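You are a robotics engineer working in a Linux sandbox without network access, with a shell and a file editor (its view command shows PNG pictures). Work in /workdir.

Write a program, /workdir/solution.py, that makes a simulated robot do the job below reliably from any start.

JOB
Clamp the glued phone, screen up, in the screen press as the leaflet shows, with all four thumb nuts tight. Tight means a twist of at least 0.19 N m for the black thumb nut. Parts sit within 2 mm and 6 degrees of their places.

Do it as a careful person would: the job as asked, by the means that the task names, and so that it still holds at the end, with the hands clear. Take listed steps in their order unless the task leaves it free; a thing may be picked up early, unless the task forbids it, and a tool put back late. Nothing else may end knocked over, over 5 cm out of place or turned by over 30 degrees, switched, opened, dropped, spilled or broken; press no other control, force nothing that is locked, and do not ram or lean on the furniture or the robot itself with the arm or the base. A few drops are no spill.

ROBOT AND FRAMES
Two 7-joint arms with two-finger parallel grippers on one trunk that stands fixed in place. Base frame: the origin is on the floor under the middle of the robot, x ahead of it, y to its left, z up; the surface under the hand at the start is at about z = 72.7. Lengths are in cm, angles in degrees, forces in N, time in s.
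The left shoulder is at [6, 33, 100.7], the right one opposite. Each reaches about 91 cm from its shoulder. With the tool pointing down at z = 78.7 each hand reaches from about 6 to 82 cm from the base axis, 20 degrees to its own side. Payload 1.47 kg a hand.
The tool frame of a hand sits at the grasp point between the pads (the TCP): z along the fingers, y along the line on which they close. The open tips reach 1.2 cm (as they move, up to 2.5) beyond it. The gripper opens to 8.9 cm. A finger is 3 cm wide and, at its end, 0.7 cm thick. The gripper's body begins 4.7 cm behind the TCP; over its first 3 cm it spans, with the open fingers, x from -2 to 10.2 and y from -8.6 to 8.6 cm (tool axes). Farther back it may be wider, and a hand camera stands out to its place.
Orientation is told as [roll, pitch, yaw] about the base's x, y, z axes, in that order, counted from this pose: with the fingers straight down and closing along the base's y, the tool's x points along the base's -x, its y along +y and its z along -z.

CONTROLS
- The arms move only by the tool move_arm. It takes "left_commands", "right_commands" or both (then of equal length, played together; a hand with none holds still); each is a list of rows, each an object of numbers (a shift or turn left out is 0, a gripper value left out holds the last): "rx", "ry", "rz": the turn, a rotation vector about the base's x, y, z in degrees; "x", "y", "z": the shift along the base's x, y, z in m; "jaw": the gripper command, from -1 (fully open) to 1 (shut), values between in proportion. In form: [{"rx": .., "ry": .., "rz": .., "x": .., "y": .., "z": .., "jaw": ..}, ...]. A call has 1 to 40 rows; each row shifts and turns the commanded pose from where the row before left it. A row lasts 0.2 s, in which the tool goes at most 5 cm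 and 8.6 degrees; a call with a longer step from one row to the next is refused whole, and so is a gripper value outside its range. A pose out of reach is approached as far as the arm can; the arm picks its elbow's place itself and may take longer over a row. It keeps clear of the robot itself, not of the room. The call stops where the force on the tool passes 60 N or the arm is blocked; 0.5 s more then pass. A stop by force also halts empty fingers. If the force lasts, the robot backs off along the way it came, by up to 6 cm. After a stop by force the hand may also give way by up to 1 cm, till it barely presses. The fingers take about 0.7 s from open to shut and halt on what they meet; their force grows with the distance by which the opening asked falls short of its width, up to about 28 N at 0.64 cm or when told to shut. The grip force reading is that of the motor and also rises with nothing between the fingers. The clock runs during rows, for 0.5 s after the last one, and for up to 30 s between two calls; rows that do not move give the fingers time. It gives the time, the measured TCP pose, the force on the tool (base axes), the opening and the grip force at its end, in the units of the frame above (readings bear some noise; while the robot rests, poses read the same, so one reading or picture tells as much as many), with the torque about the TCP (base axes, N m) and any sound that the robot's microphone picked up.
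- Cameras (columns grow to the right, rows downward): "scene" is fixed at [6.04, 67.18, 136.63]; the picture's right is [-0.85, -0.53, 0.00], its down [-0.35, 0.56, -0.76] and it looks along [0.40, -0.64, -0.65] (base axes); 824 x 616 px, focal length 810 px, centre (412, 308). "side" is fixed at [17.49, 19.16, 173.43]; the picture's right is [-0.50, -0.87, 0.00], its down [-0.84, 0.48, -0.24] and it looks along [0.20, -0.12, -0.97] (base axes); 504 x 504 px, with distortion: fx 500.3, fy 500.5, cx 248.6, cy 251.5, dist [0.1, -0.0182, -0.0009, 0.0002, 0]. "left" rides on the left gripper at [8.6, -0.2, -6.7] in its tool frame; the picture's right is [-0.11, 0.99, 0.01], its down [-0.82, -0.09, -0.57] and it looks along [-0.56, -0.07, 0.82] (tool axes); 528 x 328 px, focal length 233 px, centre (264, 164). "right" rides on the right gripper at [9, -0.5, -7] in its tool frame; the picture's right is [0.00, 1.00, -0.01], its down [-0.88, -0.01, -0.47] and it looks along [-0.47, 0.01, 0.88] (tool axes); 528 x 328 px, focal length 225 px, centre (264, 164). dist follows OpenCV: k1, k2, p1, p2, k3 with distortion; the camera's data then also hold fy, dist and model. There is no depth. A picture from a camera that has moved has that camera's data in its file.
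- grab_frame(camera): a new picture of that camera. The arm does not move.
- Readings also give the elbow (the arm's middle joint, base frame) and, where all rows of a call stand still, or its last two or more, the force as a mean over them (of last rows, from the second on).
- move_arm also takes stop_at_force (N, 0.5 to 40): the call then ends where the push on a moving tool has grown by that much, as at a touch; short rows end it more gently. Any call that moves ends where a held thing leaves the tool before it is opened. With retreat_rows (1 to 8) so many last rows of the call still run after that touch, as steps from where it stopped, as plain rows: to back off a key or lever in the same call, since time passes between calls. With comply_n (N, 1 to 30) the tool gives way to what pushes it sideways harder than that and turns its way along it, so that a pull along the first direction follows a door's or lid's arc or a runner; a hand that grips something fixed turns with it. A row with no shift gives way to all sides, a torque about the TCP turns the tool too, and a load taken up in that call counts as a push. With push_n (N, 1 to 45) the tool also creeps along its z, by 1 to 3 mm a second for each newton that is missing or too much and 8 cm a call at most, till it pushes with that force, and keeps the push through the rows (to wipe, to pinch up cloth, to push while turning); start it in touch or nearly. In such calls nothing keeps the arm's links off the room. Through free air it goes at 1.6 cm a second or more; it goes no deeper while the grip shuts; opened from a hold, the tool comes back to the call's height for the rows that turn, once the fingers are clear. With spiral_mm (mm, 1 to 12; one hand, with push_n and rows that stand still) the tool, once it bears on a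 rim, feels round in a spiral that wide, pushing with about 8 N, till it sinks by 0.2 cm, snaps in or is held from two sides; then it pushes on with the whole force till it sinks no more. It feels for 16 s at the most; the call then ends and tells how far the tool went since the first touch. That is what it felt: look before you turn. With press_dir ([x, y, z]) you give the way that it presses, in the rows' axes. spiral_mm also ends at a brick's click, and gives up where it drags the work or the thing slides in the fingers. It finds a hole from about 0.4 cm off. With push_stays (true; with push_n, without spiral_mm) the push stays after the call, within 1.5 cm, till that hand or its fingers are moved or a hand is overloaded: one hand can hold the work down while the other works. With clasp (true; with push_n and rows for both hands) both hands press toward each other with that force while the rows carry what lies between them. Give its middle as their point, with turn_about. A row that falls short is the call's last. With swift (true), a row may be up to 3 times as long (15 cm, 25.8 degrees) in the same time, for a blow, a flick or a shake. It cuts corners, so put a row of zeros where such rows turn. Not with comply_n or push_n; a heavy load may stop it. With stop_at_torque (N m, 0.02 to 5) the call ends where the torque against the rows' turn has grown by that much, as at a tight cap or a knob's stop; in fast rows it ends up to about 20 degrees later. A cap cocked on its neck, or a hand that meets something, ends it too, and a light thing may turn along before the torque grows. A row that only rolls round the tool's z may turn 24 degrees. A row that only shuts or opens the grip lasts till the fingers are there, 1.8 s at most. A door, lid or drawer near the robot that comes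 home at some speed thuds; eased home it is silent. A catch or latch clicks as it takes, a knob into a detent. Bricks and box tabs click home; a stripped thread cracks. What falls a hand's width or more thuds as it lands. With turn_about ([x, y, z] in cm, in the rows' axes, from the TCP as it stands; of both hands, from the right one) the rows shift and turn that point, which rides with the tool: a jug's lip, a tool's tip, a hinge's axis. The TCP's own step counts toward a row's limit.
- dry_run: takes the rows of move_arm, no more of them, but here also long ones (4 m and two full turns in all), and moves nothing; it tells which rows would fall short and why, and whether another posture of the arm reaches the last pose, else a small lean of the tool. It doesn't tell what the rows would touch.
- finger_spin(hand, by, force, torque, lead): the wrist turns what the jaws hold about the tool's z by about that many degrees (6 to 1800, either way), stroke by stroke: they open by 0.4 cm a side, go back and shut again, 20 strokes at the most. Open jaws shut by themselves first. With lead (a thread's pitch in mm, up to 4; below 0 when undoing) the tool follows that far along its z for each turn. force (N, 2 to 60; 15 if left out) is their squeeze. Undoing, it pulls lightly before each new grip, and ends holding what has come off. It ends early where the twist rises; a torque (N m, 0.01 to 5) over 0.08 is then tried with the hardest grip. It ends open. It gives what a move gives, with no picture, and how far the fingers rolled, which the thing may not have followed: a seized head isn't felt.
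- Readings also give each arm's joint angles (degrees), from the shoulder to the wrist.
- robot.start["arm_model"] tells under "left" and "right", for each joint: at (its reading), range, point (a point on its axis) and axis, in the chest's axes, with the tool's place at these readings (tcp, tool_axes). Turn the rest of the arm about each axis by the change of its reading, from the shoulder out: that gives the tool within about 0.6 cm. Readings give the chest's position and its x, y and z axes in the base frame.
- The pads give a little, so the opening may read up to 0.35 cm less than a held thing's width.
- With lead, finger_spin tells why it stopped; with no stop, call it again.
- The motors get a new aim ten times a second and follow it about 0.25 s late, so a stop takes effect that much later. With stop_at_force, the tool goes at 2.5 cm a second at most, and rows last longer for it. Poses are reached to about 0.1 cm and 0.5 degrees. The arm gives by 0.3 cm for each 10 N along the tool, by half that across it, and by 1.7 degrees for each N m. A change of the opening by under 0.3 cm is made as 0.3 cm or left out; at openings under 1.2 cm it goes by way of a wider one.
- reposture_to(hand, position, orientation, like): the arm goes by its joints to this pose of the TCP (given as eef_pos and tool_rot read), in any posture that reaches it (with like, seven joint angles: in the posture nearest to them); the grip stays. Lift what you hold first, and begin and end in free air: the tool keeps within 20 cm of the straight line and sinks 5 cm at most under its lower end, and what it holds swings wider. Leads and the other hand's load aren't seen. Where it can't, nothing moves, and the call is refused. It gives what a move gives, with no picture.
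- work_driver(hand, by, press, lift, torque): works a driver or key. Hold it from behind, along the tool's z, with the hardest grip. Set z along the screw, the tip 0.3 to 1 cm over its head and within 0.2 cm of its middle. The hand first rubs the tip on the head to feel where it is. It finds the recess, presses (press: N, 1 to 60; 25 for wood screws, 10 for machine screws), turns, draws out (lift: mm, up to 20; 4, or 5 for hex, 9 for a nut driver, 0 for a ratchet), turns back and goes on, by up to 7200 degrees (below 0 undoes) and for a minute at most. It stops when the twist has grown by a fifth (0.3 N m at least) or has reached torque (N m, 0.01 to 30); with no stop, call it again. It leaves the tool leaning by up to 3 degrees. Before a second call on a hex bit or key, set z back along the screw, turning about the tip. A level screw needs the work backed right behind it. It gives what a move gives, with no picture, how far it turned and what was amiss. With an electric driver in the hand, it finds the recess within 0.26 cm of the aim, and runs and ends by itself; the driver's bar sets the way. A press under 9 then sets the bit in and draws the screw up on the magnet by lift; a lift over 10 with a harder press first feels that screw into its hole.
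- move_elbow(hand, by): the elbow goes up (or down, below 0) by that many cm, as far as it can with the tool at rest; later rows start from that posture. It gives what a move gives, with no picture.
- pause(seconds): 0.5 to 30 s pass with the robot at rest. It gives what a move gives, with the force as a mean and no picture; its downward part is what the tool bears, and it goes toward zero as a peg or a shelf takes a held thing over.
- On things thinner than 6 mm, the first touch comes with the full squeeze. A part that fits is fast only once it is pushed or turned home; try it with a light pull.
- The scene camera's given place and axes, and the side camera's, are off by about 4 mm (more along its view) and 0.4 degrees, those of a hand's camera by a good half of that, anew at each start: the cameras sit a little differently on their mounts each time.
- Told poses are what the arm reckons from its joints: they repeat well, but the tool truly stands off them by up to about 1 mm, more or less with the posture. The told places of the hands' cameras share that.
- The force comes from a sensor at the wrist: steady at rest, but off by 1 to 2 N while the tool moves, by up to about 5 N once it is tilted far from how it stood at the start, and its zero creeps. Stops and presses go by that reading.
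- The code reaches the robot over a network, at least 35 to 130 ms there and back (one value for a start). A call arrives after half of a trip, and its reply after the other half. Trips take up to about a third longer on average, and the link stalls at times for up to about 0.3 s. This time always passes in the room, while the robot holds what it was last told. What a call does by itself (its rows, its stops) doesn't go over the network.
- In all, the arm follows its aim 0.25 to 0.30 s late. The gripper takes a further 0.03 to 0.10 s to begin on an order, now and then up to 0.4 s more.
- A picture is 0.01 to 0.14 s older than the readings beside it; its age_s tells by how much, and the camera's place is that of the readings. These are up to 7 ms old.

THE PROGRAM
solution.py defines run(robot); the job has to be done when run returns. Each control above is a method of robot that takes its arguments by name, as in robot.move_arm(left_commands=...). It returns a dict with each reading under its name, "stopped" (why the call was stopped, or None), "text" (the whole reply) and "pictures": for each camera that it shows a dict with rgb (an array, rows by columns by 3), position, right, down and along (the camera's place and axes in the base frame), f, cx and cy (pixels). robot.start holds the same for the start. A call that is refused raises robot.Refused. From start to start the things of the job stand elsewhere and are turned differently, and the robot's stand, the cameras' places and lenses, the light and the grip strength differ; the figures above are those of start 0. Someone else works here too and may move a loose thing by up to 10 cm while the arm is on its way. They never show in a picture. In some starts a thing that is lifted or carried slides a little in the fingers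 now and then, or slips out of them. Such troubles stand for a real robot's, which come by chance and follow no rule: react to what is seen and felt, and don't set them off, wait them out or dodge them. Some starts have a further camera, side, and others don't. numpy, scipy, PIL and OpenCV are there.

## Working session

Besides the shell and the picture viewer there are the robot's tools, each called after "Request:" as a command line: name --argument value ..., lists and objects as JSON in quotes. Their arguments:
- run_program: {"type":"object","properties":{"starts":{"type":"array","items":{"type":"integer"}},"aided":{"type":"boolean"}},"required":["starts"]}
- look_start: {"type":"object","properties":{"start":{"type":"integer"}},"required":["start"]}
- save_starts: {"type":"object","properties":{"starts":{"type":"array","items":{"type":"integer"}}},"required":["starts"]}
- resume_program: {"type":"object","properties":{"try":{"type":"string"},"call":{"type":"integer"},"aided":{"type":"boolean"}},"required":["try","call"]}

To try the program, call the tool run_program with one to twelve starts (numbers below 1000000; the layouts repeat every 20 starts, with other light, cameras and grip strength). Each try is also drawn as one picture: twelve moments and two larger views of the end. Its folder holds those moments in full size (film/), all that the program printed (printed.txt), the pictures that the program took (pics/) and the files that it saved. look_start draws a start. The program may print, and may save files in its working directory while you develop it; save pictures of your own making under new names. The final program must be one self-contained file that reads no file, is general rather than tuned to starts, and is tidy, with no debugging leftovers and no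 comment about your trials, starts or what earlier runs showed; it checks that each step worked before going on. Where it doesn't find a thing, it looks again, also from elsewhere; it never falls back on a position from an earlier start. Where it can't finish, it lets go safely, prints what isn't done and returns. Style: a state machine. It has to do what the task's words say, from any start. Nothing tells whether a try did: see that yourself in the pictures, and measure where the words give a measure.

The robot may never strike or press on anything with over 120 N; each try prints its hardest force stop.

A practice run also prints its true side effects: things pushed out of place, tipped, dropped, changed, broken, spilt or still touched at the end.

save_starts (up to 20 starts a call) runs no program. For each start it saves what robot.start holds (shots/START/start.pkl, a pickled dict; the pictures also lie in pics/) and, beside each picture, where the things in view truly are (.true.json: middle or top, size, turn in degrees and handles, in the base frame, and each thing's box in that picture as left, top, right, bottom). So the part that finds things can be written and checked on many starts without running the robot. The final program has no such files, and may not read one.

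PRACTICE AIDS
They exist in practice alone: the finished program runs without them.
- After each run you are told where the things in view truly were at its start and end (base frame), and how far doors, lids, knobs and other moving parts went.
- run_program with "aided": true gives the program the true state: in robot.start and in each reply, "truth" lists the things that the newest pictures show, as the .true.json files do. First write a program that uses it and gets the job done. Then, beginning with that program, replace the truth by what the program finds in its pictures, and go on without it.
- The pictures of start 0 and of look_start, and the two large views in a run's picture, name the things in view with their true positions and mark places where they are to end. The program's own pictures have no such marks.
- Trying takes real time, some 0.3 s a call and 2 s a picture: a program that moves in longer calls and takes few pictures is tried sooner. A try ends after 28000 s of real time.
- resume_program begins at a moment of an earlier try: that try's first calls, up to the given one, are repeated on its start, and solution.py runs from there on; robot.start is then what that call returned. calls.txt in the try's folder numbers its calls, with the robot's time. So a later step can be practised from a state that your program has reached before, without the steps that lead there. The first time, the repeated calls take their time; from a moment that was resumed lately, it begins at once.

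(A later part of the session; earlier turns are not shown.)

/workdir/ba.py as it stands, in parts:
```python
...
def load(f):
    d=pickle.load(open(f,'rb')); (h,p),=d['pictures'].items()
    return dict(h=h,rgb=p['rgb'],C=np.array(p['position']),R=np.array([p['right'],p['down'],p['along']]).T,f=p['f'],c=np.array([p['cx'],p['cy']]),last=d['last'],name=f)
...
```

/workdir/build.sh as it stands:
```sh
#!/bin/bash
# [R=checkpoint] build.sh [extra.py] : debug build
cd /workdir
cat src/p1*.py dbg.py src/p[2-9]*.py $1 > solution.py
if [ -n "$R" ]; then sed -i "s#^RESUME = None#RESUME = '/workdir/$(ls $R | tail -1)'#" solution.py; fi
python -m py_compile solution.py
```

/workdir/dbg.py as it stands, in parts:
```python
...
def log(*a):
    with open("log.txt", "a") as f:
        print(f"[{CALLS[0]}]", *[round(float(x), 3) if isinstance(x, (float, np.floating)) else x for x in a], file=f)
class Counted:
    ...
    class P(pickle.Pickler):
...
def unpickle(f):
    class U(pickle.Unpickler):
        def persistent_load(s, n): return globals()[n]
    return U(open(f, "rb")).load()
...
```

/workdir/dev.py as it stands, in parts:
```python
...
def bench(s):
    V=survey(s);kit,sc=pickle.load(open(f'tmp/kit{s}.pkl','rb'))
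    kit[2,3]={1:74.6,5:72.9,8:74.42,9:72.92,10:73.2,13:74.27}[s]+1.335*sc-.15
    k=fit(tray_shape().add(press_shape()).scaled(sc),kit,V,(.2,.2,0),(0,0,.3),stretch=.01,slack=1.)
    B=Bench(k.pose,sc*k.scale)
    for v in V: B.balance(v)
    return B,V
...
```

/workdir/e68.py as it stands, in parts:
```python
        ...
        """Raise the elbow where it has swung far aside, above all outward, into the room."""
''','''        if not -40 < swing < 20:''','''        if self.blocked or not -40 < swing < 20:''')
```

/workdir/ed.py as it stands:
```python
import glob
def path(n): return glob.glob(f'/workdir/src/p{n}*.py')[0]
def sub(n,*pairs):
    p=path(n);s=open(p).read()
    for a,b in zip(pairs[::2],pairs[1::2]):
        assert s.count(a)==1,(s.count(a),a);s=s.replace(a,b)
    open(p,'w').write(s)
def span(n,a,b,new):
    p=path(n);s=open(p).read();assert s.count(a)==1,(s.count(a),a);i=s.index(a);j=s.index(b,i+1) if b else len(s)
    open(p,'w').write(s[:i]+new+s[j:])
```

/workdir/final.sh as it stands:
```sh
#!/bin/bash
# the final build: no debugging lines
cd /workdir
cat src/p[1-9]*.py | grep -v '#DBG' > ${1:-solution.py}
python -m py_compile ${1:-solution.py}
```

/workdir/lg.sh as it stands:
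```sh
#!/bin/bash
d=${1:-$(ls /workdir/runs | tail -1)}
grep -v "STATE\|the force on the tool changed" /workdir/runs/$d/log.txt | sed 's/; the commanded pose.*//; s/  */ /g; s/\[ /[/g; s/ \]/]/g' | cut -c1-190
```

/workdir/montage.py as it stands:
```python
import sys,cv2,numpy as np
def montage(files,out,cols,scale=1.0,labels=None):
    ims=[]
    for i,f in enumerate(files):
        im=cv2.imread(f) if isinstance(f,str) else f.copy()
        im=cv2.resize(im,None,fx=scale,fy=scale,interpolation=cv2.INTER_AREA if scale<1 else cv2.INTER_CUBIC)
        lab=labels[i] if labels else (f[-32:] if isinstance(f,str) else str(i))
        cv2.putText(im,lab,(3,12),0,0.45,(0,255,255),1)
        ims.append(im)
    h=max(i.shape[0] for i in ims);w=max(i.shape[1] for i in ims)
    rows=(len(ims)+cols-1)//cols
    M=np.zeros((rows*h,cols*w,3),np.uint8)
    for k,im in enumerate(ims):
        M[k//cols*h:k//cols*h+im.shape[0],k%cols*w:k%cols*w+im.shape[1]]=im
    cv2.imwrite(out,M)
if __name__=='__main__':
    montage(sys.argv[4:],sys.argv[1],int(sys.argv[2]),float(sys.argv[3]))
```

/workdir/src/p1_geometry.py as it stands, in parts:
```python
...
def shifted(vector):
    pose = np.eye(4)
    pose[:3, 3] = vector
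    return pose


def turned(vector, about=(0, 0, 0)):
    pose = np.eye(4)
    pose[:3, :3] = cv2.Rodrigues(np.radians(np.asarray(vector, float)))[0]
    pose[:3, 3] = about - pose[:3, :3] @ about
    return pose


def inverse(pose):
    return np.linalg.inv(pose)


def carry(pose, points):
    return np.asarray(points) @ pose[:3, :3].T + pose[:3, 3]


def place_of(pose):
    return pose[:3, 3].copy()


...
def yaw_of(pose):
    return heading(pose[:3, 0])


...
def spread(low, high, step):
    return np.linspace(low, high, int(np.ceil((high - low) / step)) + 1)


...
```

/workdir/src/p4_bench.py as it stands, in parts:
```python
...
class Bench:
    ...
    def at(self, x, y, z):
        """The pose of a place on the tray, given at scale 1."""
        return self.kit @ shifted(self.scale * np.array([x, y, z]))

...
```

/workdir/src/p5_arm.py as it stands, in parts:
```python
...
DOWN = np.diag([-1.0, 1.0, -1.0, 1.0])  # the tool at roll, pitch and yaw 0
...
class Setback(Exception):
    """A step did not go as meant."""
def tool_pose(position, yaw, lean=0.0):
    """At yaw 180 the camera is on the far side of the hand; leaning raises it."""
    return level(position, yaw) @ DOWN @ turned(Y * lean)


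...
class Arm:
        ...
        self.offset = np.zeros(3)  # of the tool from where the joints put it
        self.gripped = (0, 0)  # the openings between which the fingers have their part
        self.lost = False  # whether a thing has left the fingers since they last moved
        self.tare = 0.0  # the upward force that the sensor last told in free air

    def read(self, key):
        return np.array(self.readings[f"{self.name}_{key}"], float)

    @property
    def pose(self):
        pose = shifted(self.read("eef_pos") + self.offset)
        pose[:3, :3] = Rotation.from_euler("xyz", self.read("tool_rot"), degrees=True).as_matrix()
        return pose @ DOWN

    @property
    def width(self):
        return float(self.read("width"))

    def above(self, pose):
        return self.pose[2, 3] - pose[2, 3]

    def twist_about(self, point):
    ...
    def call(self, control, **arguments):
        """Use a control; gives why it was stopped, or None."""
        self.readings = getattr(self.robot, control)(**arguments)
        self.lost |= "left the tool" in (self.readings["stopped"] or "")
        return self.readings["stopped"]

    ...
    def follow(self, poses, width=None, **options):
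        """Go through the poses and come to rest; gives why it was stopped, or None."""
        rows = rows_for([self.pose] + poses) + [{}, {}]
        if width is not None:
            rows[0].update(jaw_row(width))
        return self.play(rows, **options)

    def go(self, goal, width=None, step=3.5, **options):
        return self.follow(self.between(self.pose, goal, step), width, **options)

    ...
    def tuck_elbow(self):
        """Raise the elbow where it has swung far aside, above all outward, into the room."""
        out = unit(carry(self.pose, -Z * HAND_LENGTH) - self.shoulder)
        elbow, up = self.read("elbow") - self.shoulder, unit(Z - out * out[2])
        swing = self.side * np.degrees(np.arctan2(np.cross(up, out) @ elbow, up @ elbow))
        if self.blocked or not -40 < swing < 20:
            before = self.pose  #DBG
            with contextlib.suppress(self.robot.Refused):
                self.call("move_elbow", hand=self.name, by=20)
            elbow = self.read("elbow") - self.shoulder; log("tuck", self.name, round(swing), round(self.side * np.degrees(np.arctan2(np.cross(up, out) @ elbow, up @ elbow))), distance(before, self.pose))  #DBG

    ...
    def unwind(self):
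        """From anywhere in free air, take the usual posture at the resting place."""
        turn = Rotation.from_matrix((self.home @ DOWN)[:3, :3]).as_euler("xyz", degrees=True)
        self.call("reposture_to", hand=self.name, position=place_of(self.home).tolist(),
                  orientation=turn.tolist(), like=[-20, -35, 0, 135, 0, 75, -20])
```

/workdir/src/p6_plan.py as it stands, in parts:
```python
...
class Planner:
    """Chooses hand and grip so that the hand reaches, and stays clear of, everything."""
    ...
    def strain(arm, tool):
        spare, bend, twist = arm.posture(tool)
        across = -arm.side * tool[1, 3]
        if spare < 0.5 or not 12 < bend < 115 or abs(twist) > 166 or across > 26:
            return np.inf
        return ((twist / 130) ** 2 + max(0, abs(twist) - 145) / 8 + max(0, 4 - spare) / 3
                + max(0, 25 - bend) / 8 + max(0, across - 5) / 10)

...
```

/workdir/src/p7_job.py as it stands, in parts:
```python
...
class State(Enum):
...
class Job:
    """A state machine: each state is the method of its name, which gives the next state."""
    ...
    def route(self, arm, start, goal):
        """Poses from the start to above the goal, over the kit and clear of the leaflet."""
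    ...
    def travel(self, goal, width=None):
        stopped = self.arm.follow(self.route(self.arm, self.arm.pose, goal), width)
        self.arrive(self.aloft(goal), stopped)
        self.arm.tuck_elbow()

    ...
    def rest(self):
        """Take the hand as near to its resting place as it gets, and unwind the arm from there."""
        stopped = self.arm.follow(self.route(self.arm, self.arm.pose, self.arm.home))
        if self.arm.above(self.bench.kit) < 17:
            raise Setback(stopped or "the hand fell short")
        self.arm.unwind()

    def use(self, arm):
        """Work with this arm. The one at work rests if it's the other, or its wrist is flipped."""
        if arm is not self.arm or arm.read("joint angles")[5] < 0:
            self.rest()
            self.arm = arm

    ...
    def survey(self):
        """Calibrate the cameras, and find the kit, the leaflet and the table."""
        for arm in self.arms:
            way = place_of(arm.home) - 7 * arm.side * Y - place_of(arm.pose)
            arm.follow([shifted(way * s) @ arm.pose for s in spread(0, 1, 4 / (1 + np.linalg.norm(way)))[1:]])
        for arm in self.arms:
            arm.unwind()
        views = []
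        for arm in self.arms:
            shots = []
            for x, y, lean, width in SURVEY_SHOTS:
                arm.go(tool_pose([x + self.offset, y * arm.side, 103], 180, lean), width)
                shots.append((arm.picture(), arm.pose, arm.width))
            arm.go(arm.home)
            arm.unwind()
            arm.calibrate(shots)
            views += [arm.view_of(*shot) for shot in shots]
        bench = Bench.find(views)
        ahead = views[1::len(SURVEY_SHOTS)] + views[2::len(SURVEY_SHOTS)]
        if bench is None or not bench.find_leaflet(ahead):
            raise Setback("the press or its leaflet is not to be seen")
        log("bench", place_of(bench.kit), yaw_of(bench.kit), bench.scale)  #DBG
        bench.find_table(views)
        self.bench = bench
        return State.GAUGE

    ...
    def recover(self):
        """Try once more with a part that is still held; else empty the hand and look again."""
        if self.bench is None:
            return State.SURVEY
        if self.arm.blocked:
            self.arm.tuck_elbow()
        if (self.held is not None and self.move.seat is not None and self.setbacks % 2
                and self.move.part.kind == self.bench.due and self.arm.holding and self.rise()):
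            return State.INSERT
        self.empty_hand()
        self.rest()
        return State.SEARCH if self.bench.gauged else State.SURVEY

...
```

```bash
cd /workdir && for r in 046_start174 047_start214 047_start217 051_start234; do echo == $r; grep -B2 -A2 "blocked" runs/$r/log.txt | cut -c1-125 | head -12; done; for r in 061_start246 061_start258; do grep STATE runs/$r/log.txt | sed -n '1p;$p' | tr '\n' ' '; echo; done
```

```text
== 046_start174
[0] STATE SURVEY 0.0 08:45:20
[2]   stop: stopped in row 11 (right hand): the arm was blocked (forearm on something outside); the commanded pose is now the
[16] mount left [-0.19  0.05  0.3 ] [-0.01 -0.08  0.1 ] 0.916
[28] mount right [-0.14 -0.17 -0.05] [ 0.09 -0.02 -0.17] 0.955
== 047_start214
[0] STATE SURVEY 0.0 10:39:24
[2]   stop: stopped in row 6 (right hand): the arm was blocked (forearm on something outside); the commanded pose is now the 
[16] mount left [-0.15  0.13 -0.02] [ 0.05  0.09 -0.17] 0.952
[28] mount right [0.01 0.06 0.14] [0.   0.02 0.06] 0.927
== 047_start217
[0] STATE SURVEY 0.0 10:40:44
[2]   stop: stopped in row 6 (right hand): the arm was blocked (forearm on something outside); the commanded pose is now the 
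[16] mount left [0.22 0.05 0.33] [-0.06  0.09  0.45] 0.942
[28] mount right [ 0.07  0.08 -0.15] [-0.05  0.06  0.07] 0.974
== 051_start234
[0] STATE SURVEY 0.0 14:22:16
[2]   stop: stopped in row 5 (right hand): the arm was blocked (forearm on something outside); the commanded pose is now the 
[16] mount left [-0.11 -0.19 -0.36] [ 0.09  0.15 -0.01] 0.921
[28] mount right [-0.23  0.14  0.25] [ 0.08 -0.07  0.03] 0.953
--
[736] STATE CHOOSE 1348.4 15:04:14
[736] STATE TIGHTEN 1348.4 15:04:14
[737]   stop: stopped in row 19 (right hand): the arm was blocked (forearm on something outside); the commanded pose is now t
[741] tuck left 22 13 0.017
[744] stroke [-0.11 -0.18 -0.09] 83 [-2.2  1.8  0.7] [-4.9  2.9 -0.6] [0. 0.] 1371.4
[0] STATE SURVEY 0.0 21:09:48 [1022] STATE FINISH 2003.7 22:17:51 
[0] STATE SURVEY 0.0 21:09:49 [1091] STATE FINISH 2100.2 22:17:03 
```

```bash
cd /workdir && for r in 040_start114 040_start117 041_start134 042_start134 043_start147 043_start154; do echo == $r; awk '/STATE/{s=$3} /blocked/{print s, substr($0,1,100)}' runs/$r/log.txt | head -3; done; cat > t102.py <<'E'
exec(open('dev.py').read())
seen={}
for d in sorted(glob.glob('runs/0[45]*'),reverse=True):
    s=int(d.split('start')[1]);F=sorted(glob.glob(d+'/c*GAUGE.pkl'));G=glob.glob(d+'/c0000_SURVEY.pkl')
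    if s%20 in seen or not F or not G: continue
    j=unpickle(F[0])[0];K=inverse(j.bench.kit);r=unpickle(G[0])[0].arms[0].readings
    seen[s%20]=f"{s%20} yaw {yaw_of(j.bench.kit):.0f} shoulder kit-y {carry(K,j.arms[1].shoulder)[1]:.0f} home {carry(K,[38,-44,106])[1]:.0f} R {np.round(r['right_eef_pos'])} e {np.round(r['right_elbow'])} L {np.round(r['left_eef_pos'])}"
for k in sorted(seen): print(seen[k].replace('. ',' ').replace('  ',' '))
E
python t102.py
```

```text
== 040_start114
SURVEY [2]   stop: stopped in row 5 (right hand): the arm was blocked (forearm on something outside); the c
== 040_start117
SURVEY [2]   stop: stopped in row 7 (right hand): the arm was blocked (forearm on something outside); the c
== 041_start134
SURVEY [2]   stop: stopped in row 8 (right hand): the arm was blocked (forearm on something outside); the c
== 042_start134
SURVEY [2]   stop: stopped in row 8 (right hand): the arm was blocked (forearm on something outside); the c
== 043_start147
SET_ASIDE [78]   stop: stopped in row 31 (right hand): the arm was blocked; the commanded pose is now the meas
SET_ASIDE [78] SETBACK stopped in row 31 (right hand): the arm was blocked; the commanded pose is now the meas
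== 043_start154
RECOVER [749]   stop: stopped in row 8 (right hand): the arm was blocked (forearm on something outside); the
0 yaw -0 shoulder kit-y -34 home -45 R [ 46  2 106.] e [ 15 -27 128.] L [ 47 41 102.]
1 yaw -5 shoulder kit-y -33 home -41 R [ 44 -15 103.] e [ 8 -37 130.] L [ 43 17 104.]
2 yaw -1 shoulder kit-y -39 home -50 R [ 46  2 108.] e [ 15 -26 128.] L [ 36 43 109.]
3 yaw 14 shoulder kit-y -13 home -32 R [ 37 -13 109.] e [ 4 -40 130.] L [ 40 24 109.]
4 yaw 7 shoulder kit-y -26 home -41 R [ 45 -10 102.] e [ 9 -31 130.] L [ 37 28 108.]
5 yaw -13 shoulder kit-y -28 home -32 R [ 37 -12 107.] e [ 4 -38 130.] L [51 21 99.]
6 yaw -2 shoulder kit-y -24 home -34 R [ 48 -26 99.] e [ 11 -47 126.] L [49 21 99.]
7 yaw 2 shoulder kit-y -35 home -47 R [ 46 -5 103.] e [ 11 -30 130.] L [ 39 44 108.]
8 yaw -5 shoulder kit-y -18 home -27 R [ 44 -14 99.] e [ 8 -36 130.] L [ 41 22 104.]
9 yaw 10 shoulder kit-y -22 home -38 R [ 43 -17 107.] e [ 7 -39 130.] L [ 42 19 103.]
10 yaw 3 shoulder kit-y -20 home -33 R [ 49 -22 99.] e [ 13 -44 127.] L [ 43 17 101.]
11 yaw -7 shoulder kit-y -26 home -33 R [ 41 -21 103.] e [ 5 -43 129.] L [ 37 13 107.]
12 yaw 11 shoulder kit-y -16 home -33 R [ 50 -27 97.] e [ 15 -51 123.] L [ 52 23 100.]
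13 yaw -8 shoulder kit-y -31 home -38 R [ 49 -18 99.] e [ 14 -42 128.] L [ 36 16 109.]
14 yaw -14 shoulder kit-y -46 home -49 R [ 38 -11 108.] e [ 4 -37 130.] L [ 45 29 104.]
15 yaw -7 shoulder kit-y -32 home -38 R [ 42 -20 106.] e [ 10 -49 126.] L [ 43 17 104.]
16 yaw -1 shoulder kit-y -36 home -46 R [ 46 -5 102.] e [ 11 -29 130.] L [ 40 42 104.]
17 yaw -6 shoulder kit-y -36 home -43 R [ 42 -19 108.] e [ 11 -47 126.] L [ 42 20 109.]
18 yaw -7 shoulder kit-y -30 home -37 R [ 44 -15 105.] e [ 8 -37 130.] L [ 44 15 100.]
19 yaw 8 shoulder kit-y -13 home -28 R [ 45 -19 99.] e [ 13 -46 127.] L [ 43 16 100.]
```

```bash
cd /workdir && cat > t103.py <<'E'
exec(open('dev.py').read())
def chain(M,q):
    T=np.eye(4);P=[]
    for J,a in zip(M['joints'],q):
        P.append(carry(T,J['point']));T=T@turned(np.array(J['axis'])*(a-J['at']),np.array(J['point'],float))
    return np.array(P+[carry(T,M['tcp'])])+[0,0,100.7]
seen={}
for d in sorted(glob.glob('runs/0[45]*'),reverse=True):
    s=int(d.split('start')[1]);F=sorted(glob.glob(d+'/c*GAUGE.pkl'));G=glob.glob(d+'/c0000_SURVEY.pkl')
    if s%20 in seen or not F or not G: continue
    j=unpickle(F[0])[0];r=unpickle(G[0])[0].arms[0].readings;out=f'{s%20}'
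    for h in ('right','left'):
        M=r['arm_model'][h];q0=np.array(r[h+'_joint angles']);q1=np.array(j.arms[1].readings[h+'_joint angles'])
        C=np.array([chain(M,q0+(q1-q0)*t) for t in np.linspace(0,1,30)]);sg=1 if h=='left' else -1
        out+=f" | elbow y0 {C[0,3,1]:.0f} out {(sg*C[:,3,1]).max():.0f} wrist out {(sg*C[:,5,1]).max():.0f} tool xmax {C[:,7,0].max():.0f} sink {min(C[0,7,2],106)-C[:,7,2].min():.1f}"
    seen[s%20]=out
print(q1,C[-1,3])
for k in (0,3,6,10,12,14,15,17,19): print(seen[k])
E
python t103.py
```

```text
Traceback (most recent call last):
  File "/workdir/t103.py", line 14, in <module>
    C=np.array([chain(M,q0+(q1-q0)*t) for t in np.linspace(0,1,30)]);sg=1 if h=='left' else -1
                ~~~~~^^^^^^^^^^^^^^^^
  File "/workdir/t103.py", line 4, in chain
    for J,a in zip(M['joints'],q):
                   ~^^^^^^^^^^
KeyError: 'joints'
```

```bash
cd /workdir && python - <<'E'
import pickle
M=pickle.load(open('shots/1/start.pkl','rb'))['arm_model']['right'];print({k:str(v)[:50] for k,v in M.items()})
E
python - <<'E'
s=open('/workdir/t103.py').read()
s=s.replace("zip(M['joints'],q)","zip([{k:M[k][i] for k in ('at','point','axis')} for i in range(7)],q)")
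open('/workdir/t103.py','w').write(s)
E
python t103.py
```

```text
{'at': '[66.77, -13.16, -37.78, 123.17, -8.62, 67.48, -146', 'range': '[[-175.0, 175.0], [-116.0, 118.0], [-175.0, 175.0]', 'point': '[[6.0, -33.0, 0.0], [6.0, -33.0, 0.0], [3.37, -39.', 'axis': '[[0.0, 0.0, 1.0], [-0.9189, 0.3945, 0.0], [-0.0898', 'slides': '[False, False, False, False, False, False, False]', 'tcp': '[43.91, -14.63, -1.21]', 'tool_axes': '[[-1.0, 0.0011, -0.0002], [0.0011, 1.0, 0.0014], ['}
[-26.9 -27.5   6.3 127.5   2.8  80.  -21.8] [ -1.68  28.46 129.1 ]
0 | elbow y0 -26 out 32 wrist out 41 tool xmax 50 sink 0.0 | elbow y0 23 out 28 wrist out 41 tool xmax 47 sink 0.0
3 | elbow y0 -40 out 40 wrist out 41 tool xmax 41 sink 0.0 | elbow y0 47 out 47 wrist out 41 tool xmax 40 sink 0.0
6 | elbow y0 -47 out 48 wrist out 41 tool xmax 48 sink 0.0 | elbow y0 33 out 34 wrist out 41 tool xmax 49 sink 0.0
10 | elbow y0 -44 out 45 wrist out 41 tool xmax 49 sink 0.0 | elbow y0 41 out 41 wrist out 41 tool xmax 44 sink 0.0
12 | elbow y0 -51 out 51 wrist out 41 tool xmax 50 sink 0.0 | elbow y0 32 out 33 wrist out 41 tool xmax 52 sink 0.0
14 | elbow y0 -38 out 38 wrist out 41 tool xmax 42 sink 0.0 | elbow y0 53 out 53 wrist out 41 tool xmax 45 sink 0.0
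15 | elbow y0 -49 out 49 wrist out 41 tool xmax 42 sink 0.1 | elbow y0 37 out 37 wrist out 41 tool xmax 44 sink 0.0
17 | elbow y0 -47 out 48 wrist out 41 tool xmax 42 sink -0.1 | elbow y0 43 out 43 wrist out 41 tool xmax 42 sink -0.0
19 | elbow y0 -46 out 46 wrist out 41 tool xmax 46 sink 0.0 | elbow y0 36 out 37 wrist out 41 tool xmax 44 sink 0.0
```

```bash
cd /workdir && cat > e69.py <<'E'
from ed import *
sub(7,'''        if self.arm.blocked:
            self.arm.tuck_elbow()
''','','''        for arm in self.arms:
            way = place_of(arm.home) - 7 * arm.side * Y - place_of(arm.pose)
            arm.follow([shifted(way * s) @ arm.pose for s in spread(0, 1, 4 / (1 + np.linalg.norm(way)))[1:]])
''','','''        """Take the hand as near to its resting place as it gets, and unwind the arm from there."""
        stopped = self.arm.follow(self.route(self.arm, self.arm.pose, self.arm.home))
        if self.arm.above(self.bench.kit) < 17:
            raise Setback(stopped or "the hand fell short")
        self.arm.unwind()
''','''        """Lift the hand into free air, and unwind the arm from there."""
        arm = self.arm
        y = arm.side * np.clip(arm.side * arm.pose[1, 3], 8, 30)
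        stopped = arm.follow(self.route(arm, arm.pose, tool_pose([48, y, 102], 180)))
        if arm.above(self.bench.kit) < 15:
            raise Setback(stopped or "the hand fell short")
        arm.unwind()
''')
sub(5,'''    @property
    def blocked(self):
        """Whether the last move ended with a link of the arm against something."""
        return "on something outside" in (self.readings.get("stopped") or "")

''','','if self.blocked or not -40','if not -40')
span(5,'''        """From anywhere in free air, take the usual''',None,'''        """From anywhere in free air, take the usual posture at the resting place.

        The arm goes by its joints as soon as it can: a straight way swings the elbow outward.
        """
        turn = Rotation.from_matrix((self.home @ DOWN)[:3, :3]).as_euler("xyz", degrees=True)
        for share in (0, 0.3, 0.5, 1):
            if share:
                self.go(shifted(share * (place_of(self.home) - place_of(self.pose))) @ self.pose)
            log("unwind", self.name, share, place_of(self.pose), self.read("elbow"))  #DBG
            with contextlib.suppress(self.robot.Refused):
                return self.call("reposture_to", hand=self.name, position=place_of(self.home).tolist(),
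                                 orientation=turn.tolist(), like=[-20, -35, 0, 135, 0, 75, -20])
        raise Setback("the arm does not get to its resting place")


''')
E
python e69.py; cat > x_open.py <<'E'


def choose(self):
    for arm in self.arms[::-1]:
        for x, y, yaw, lean in ((-13, -28, 180, 0), (-8, -16, 250, 30), (6, -5, 100, 20), (5, 20, 180, 0), (-13, -10, 100, 0)):
            self.use(arm)
            pose = tool_pose(place_of(self.bench.at(x, -y * arm.side, 11)), 180 - (yaw - 180) * arm.side, lean)
            if Planner.strain(arm, pose) < 4:
                self.travel(pose)
                self.rest()
    return State.END
Job.choose = Job.gauge = choose
E
./build.sh x_open.py
```

```text
(no output)
```

Request:
resume_program --try "047_start214" --call 0

```text
refused: call: 1 to 668 in that try
```

Request:
resume_program --try "047_start217" --call 0

```text
refused: call: 1 to 900 in that try
```

```bash
cd /workdir && cp final_064.py solution.py; for d in $(ls runs | tail -2); do echo == $d; ./lg.sh $d | grep "unwind right\|unwind left 0\.\|stop\|SETB" | cut -c1-110; done
```

```text
== 069_start246
[508] SETBACK dropped for a test 
[543] SETBACK the hand fell short 
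[570] SETBACK no pad is within reach 
[619] SETBACK no pad is within reach 
== 070_start214
[601] SETBACK the fingertips met nothing 
[623] SETBACK no washer is within reach 
[671] SETBACK no washer is within reach 
[703] stop: stopped in row 10 (right hand): the arm was blocked (forearm on something outside)
[703] SETBACK stopped in row 10 (right hand): the arm was blocked (forearm on something outside)
[706] stop: stopped in row 4 (right hand): the arm was blocked
[706] SETBACK stopped in row 4 (right hand): the arm was blocked
[709] stop: stopped in row 4 (right hand): the arm was blocked (forearm on something outside)
```

```bash
cd /workdir && ./build.sh x_open.py
```

```text
(no output)
```

Request:
resume_program --try "047_start214" --call 1

```text
start 214: the program ran to its end; ended at 114 s after 48 calls; force stops 0; side effects: none; picture: runs/071_start214/film.png
truly, at the start (base frame, cm): brass dowel middle [53.9, 25.7, 75.5], turned -17.0 degrees; brass dowel middle [52.0, 12.7, 75.5], turned -84.0 degrees; blue mould middle [68.0, 12.1, 75.4], turned 76.0 degrees; glued phone middle [72.0, 20.4, 75.4], turned -96.0 degrees; foam pad middle [71.9, 28.6, 75.3], turned -104.0 degrees; clear pressure plate middle [62.9, -19.7, 76.4], turned 55.0 degrees; red stop sleeve middle [47.3, 10.6, 74.4], turned -38.0 degrees; white washer middle [54.4, -7.6, 75.2], turned -108.0 degrees; red stop sleeve middle [60.8, 20.8, 75.2], turned 167.0 degrees; white washer middle [53.1, -13.3, 75.2], turned -89.0 degrees; red stop sleeve middle [56.9, 14.0, 75.2], turned 71.0 degrees; white washer middle [51.7, -18.9, 75.2], turned 57.0 degrees; red stop sleeve middle [57.7, 27.7, 75.2], turned -66.0 degrees; white washer middle [50.4, -24.6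, 75.2], turned -108.0 degrees; black thumb nut middle [49.2, -10.5, 75.0], turned 46.0 degrees; black thumb nut middle [47.4, 4.7, 74.3], turned 138.0 degrees
truly, at the end (base frame, cm): brass dowel middle [53.9, 25.7, 75.5], turned -17.0 degrees; brass dowel middle [52.0, 12.7, 75.5], turned -84.0 degrees; blue mould middle [68.0, 12.1, 75.4], turned 76.0 degrees; glued phone middle [72.0, 20.4, 75.4], turned -96.0 degrees; foam pad middle [71.9, 28.6, 75.3], turned -104.0 degrees; clear pressure plate middle [62.9, -19.7, 76.4], turned 55.0 degrees; red stop sleeve middle [47.3, 10.6, 74.4], turned -38.0 degrees; white washer middle [54.4, -7.6, 75.2], turned -108.0 degrees; red stop sleeve middle [60.8, 20.8, 75.2], turned 167.0 degrees; white washer middle [53.1, -13.3, 75.2], turned -89.0 degrees; red stop sleeve middle [56.9, 14.0, 75.2], turned 71.0 degrees; white washer middle [51.7, -18.9, 75.2], turned 57.0 degrees; red stop sleeve middle [57.7, 27.7, 75.2], turned -66.0 degrees; white washer middle [50.4, -24.6, 75.2], turned -108.0 degrees; black thumb nut middle [49.2, -10.5, 75.0], turned 46.0 degrees; black thumb nut middle [47.4, 4.7, 74.3], turned 138.0 degrees
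```

Request:
resume_program --try "047_start217" --call 1

```text
start 217: the program ran to its end; ended at 132 s after 56 calls; force stops 0; side effects: none; picture: runs/072_start217/film.png
truly, at the start (base frame, cm): brass dowel middle [37.8, -19.6, 75.5], turned 146.0 degrees; brass dowel middle [50.4, 18.5, 75.5], turned 29.0 degrees; blue mould middle [59.4, 10.2, 75.4], turned 87.0 degrees; glued phone middle [59.2, 18.1, 75.4], turned -97.0 degrees; foam pad middle [59.9, 28.4, 75.3], turned -96.0 degrees; clear pressure plate middle [58.7, -17.7, 76.5], turned 83.0 degrees; red stop sleeve middle [41.7, 1.4, 75.1], turned 6.0 degrees; white washer middle [46.5, -12.2, 75.2], turned -78.0 degrees; red stop sleeve middle [39.3, 4.6, 75.1], turned -108.0 degrees; white washer middle [45.8, -18.4, 75.2], turned -118.0 degrees; red stop sleeve middle [48.9, 12.5, 75.1], turned -146.0 degrees; white washer middle [45.1, -24.6, 75.2], turned -92.0 degrees; red stop sleeve middle [48.8, 24.0, 75.1], turned -109.0 degrees; white washer middle [44.5, -30.7, 75.2], turned 92.0 degrees; black thumb nut middle [39.5, 20.5, 74.3], turned -33.0 degrees; black thumb nut middle [41.9, -34.3, 74.9], turned 141.0 degrees
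truly, at the end (base frame, cm): brass dowel middle [37.8, -19.6, 75.5], turned 146.0 degrees; brass dowel middle [50.4, 18.5, 75.5], turned 29.0 degrees; blue mould middle [59.4, 10.2, 75.4], turned 87.0 degrees; glued phone middle [59.2, 18.1, 75.4], turned -97.0 degrees; foam pad middle [59.9, 28.4, 75.3], turned -96.0 degrees; clear pressure plate middle [58.7, -17.7, 76.5], turned 83.0 degrees; red stop sleeve middle [41.7, 1.4, 75.1], turned 6.0 degrees; white washer middle [46.5, -12.2, 75.2], turned -78.0 degrees; red stop sleeve middle [39.3, 4.6, 75.1], turned -108.0 degrees; white washer middle [45.8, -18.4, 75.2], turned -118.0 degrees; red stop sleeve middle [48.9, 12.5, 75.1], turned -146.0 degrees; white washer middle [45.1, -24.6, 75.2], turned -92.0 degrees; red stop sleeve middle [48.8, 24.0, 75.1], turned -109.0 degrees; white washer middle [44.5, -30.7, 75.2], turned 92.0 degrees; black thumb nut middle [39.5, 20.5, 74.3], turned -33.0 degrees; black thumb nut middle [41.9, -34.3, 74.9], turned 141.0 degrees
```

```bash
cd /workdir && cp final_064.py solution.py; for d in $(ls runs | tail -2); do echo == $d; ./lg.sh $d | grep "unwind right\|unwind left 0\.\|stop\|SETB" | cut -c1-110; done
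```

```text
== 071_start214
[1] unwind right 0 [38.13 -8.93 107.89] [4.8 -35.5 130.31]
[25] unwind right 0 [38. -44.08 106.08] [-1.2 -27.41 129.]
[30] unwind right 0 [48.03 -23.03 102.06] [6.1 -30.39 130.4]
[33] unwind right 0 [47.92 -12.82 102.08] [9.61 -30.9 130.19]
[36] unwind right 0 [47.93 -8.01 102.07] [12.31 -31.4 129.69]
[38] unwind right 0 [48.08 -30.01 102.] [5.6 -30.79 130.4]
== 072_start217
[1] unwind right 0 [42.2 -19.07 107.6] [11.01 -47.38 126.29]
[25] unwind right 0 [38.05 -43.96 105.94] [-1.28 -27.31 129.]
[30] unwind right 0 [48.09 -29.86 102.04] [5.6 -30.69 130.39]
[33] unwind right 0 [48.01 -17.99 101.93] [7.68 -31.2 130.41]
[37] unwind right 0 [47.89 -8.27 101.96] [11.31 -30.21 129.9]
[40] unwind right 0 [47.98 -11.34 101.93] [9.81 -30.11 130.1]
[42] unwind right 0 [47.99 -29.86 101.95] [5.51 -30.7 130.4]
```

```bash
cd /workdir && sed -i '/^MAX_SETBACKS = 5  #DBG/d' src/p7_job.py && rm -rf src_bak14 && cp -r src src_bak14 && ./final.sh final_073.py && python unused.py final_073.py | grep -v "method Job"; ./build.sh
```

```text
(no output)
```

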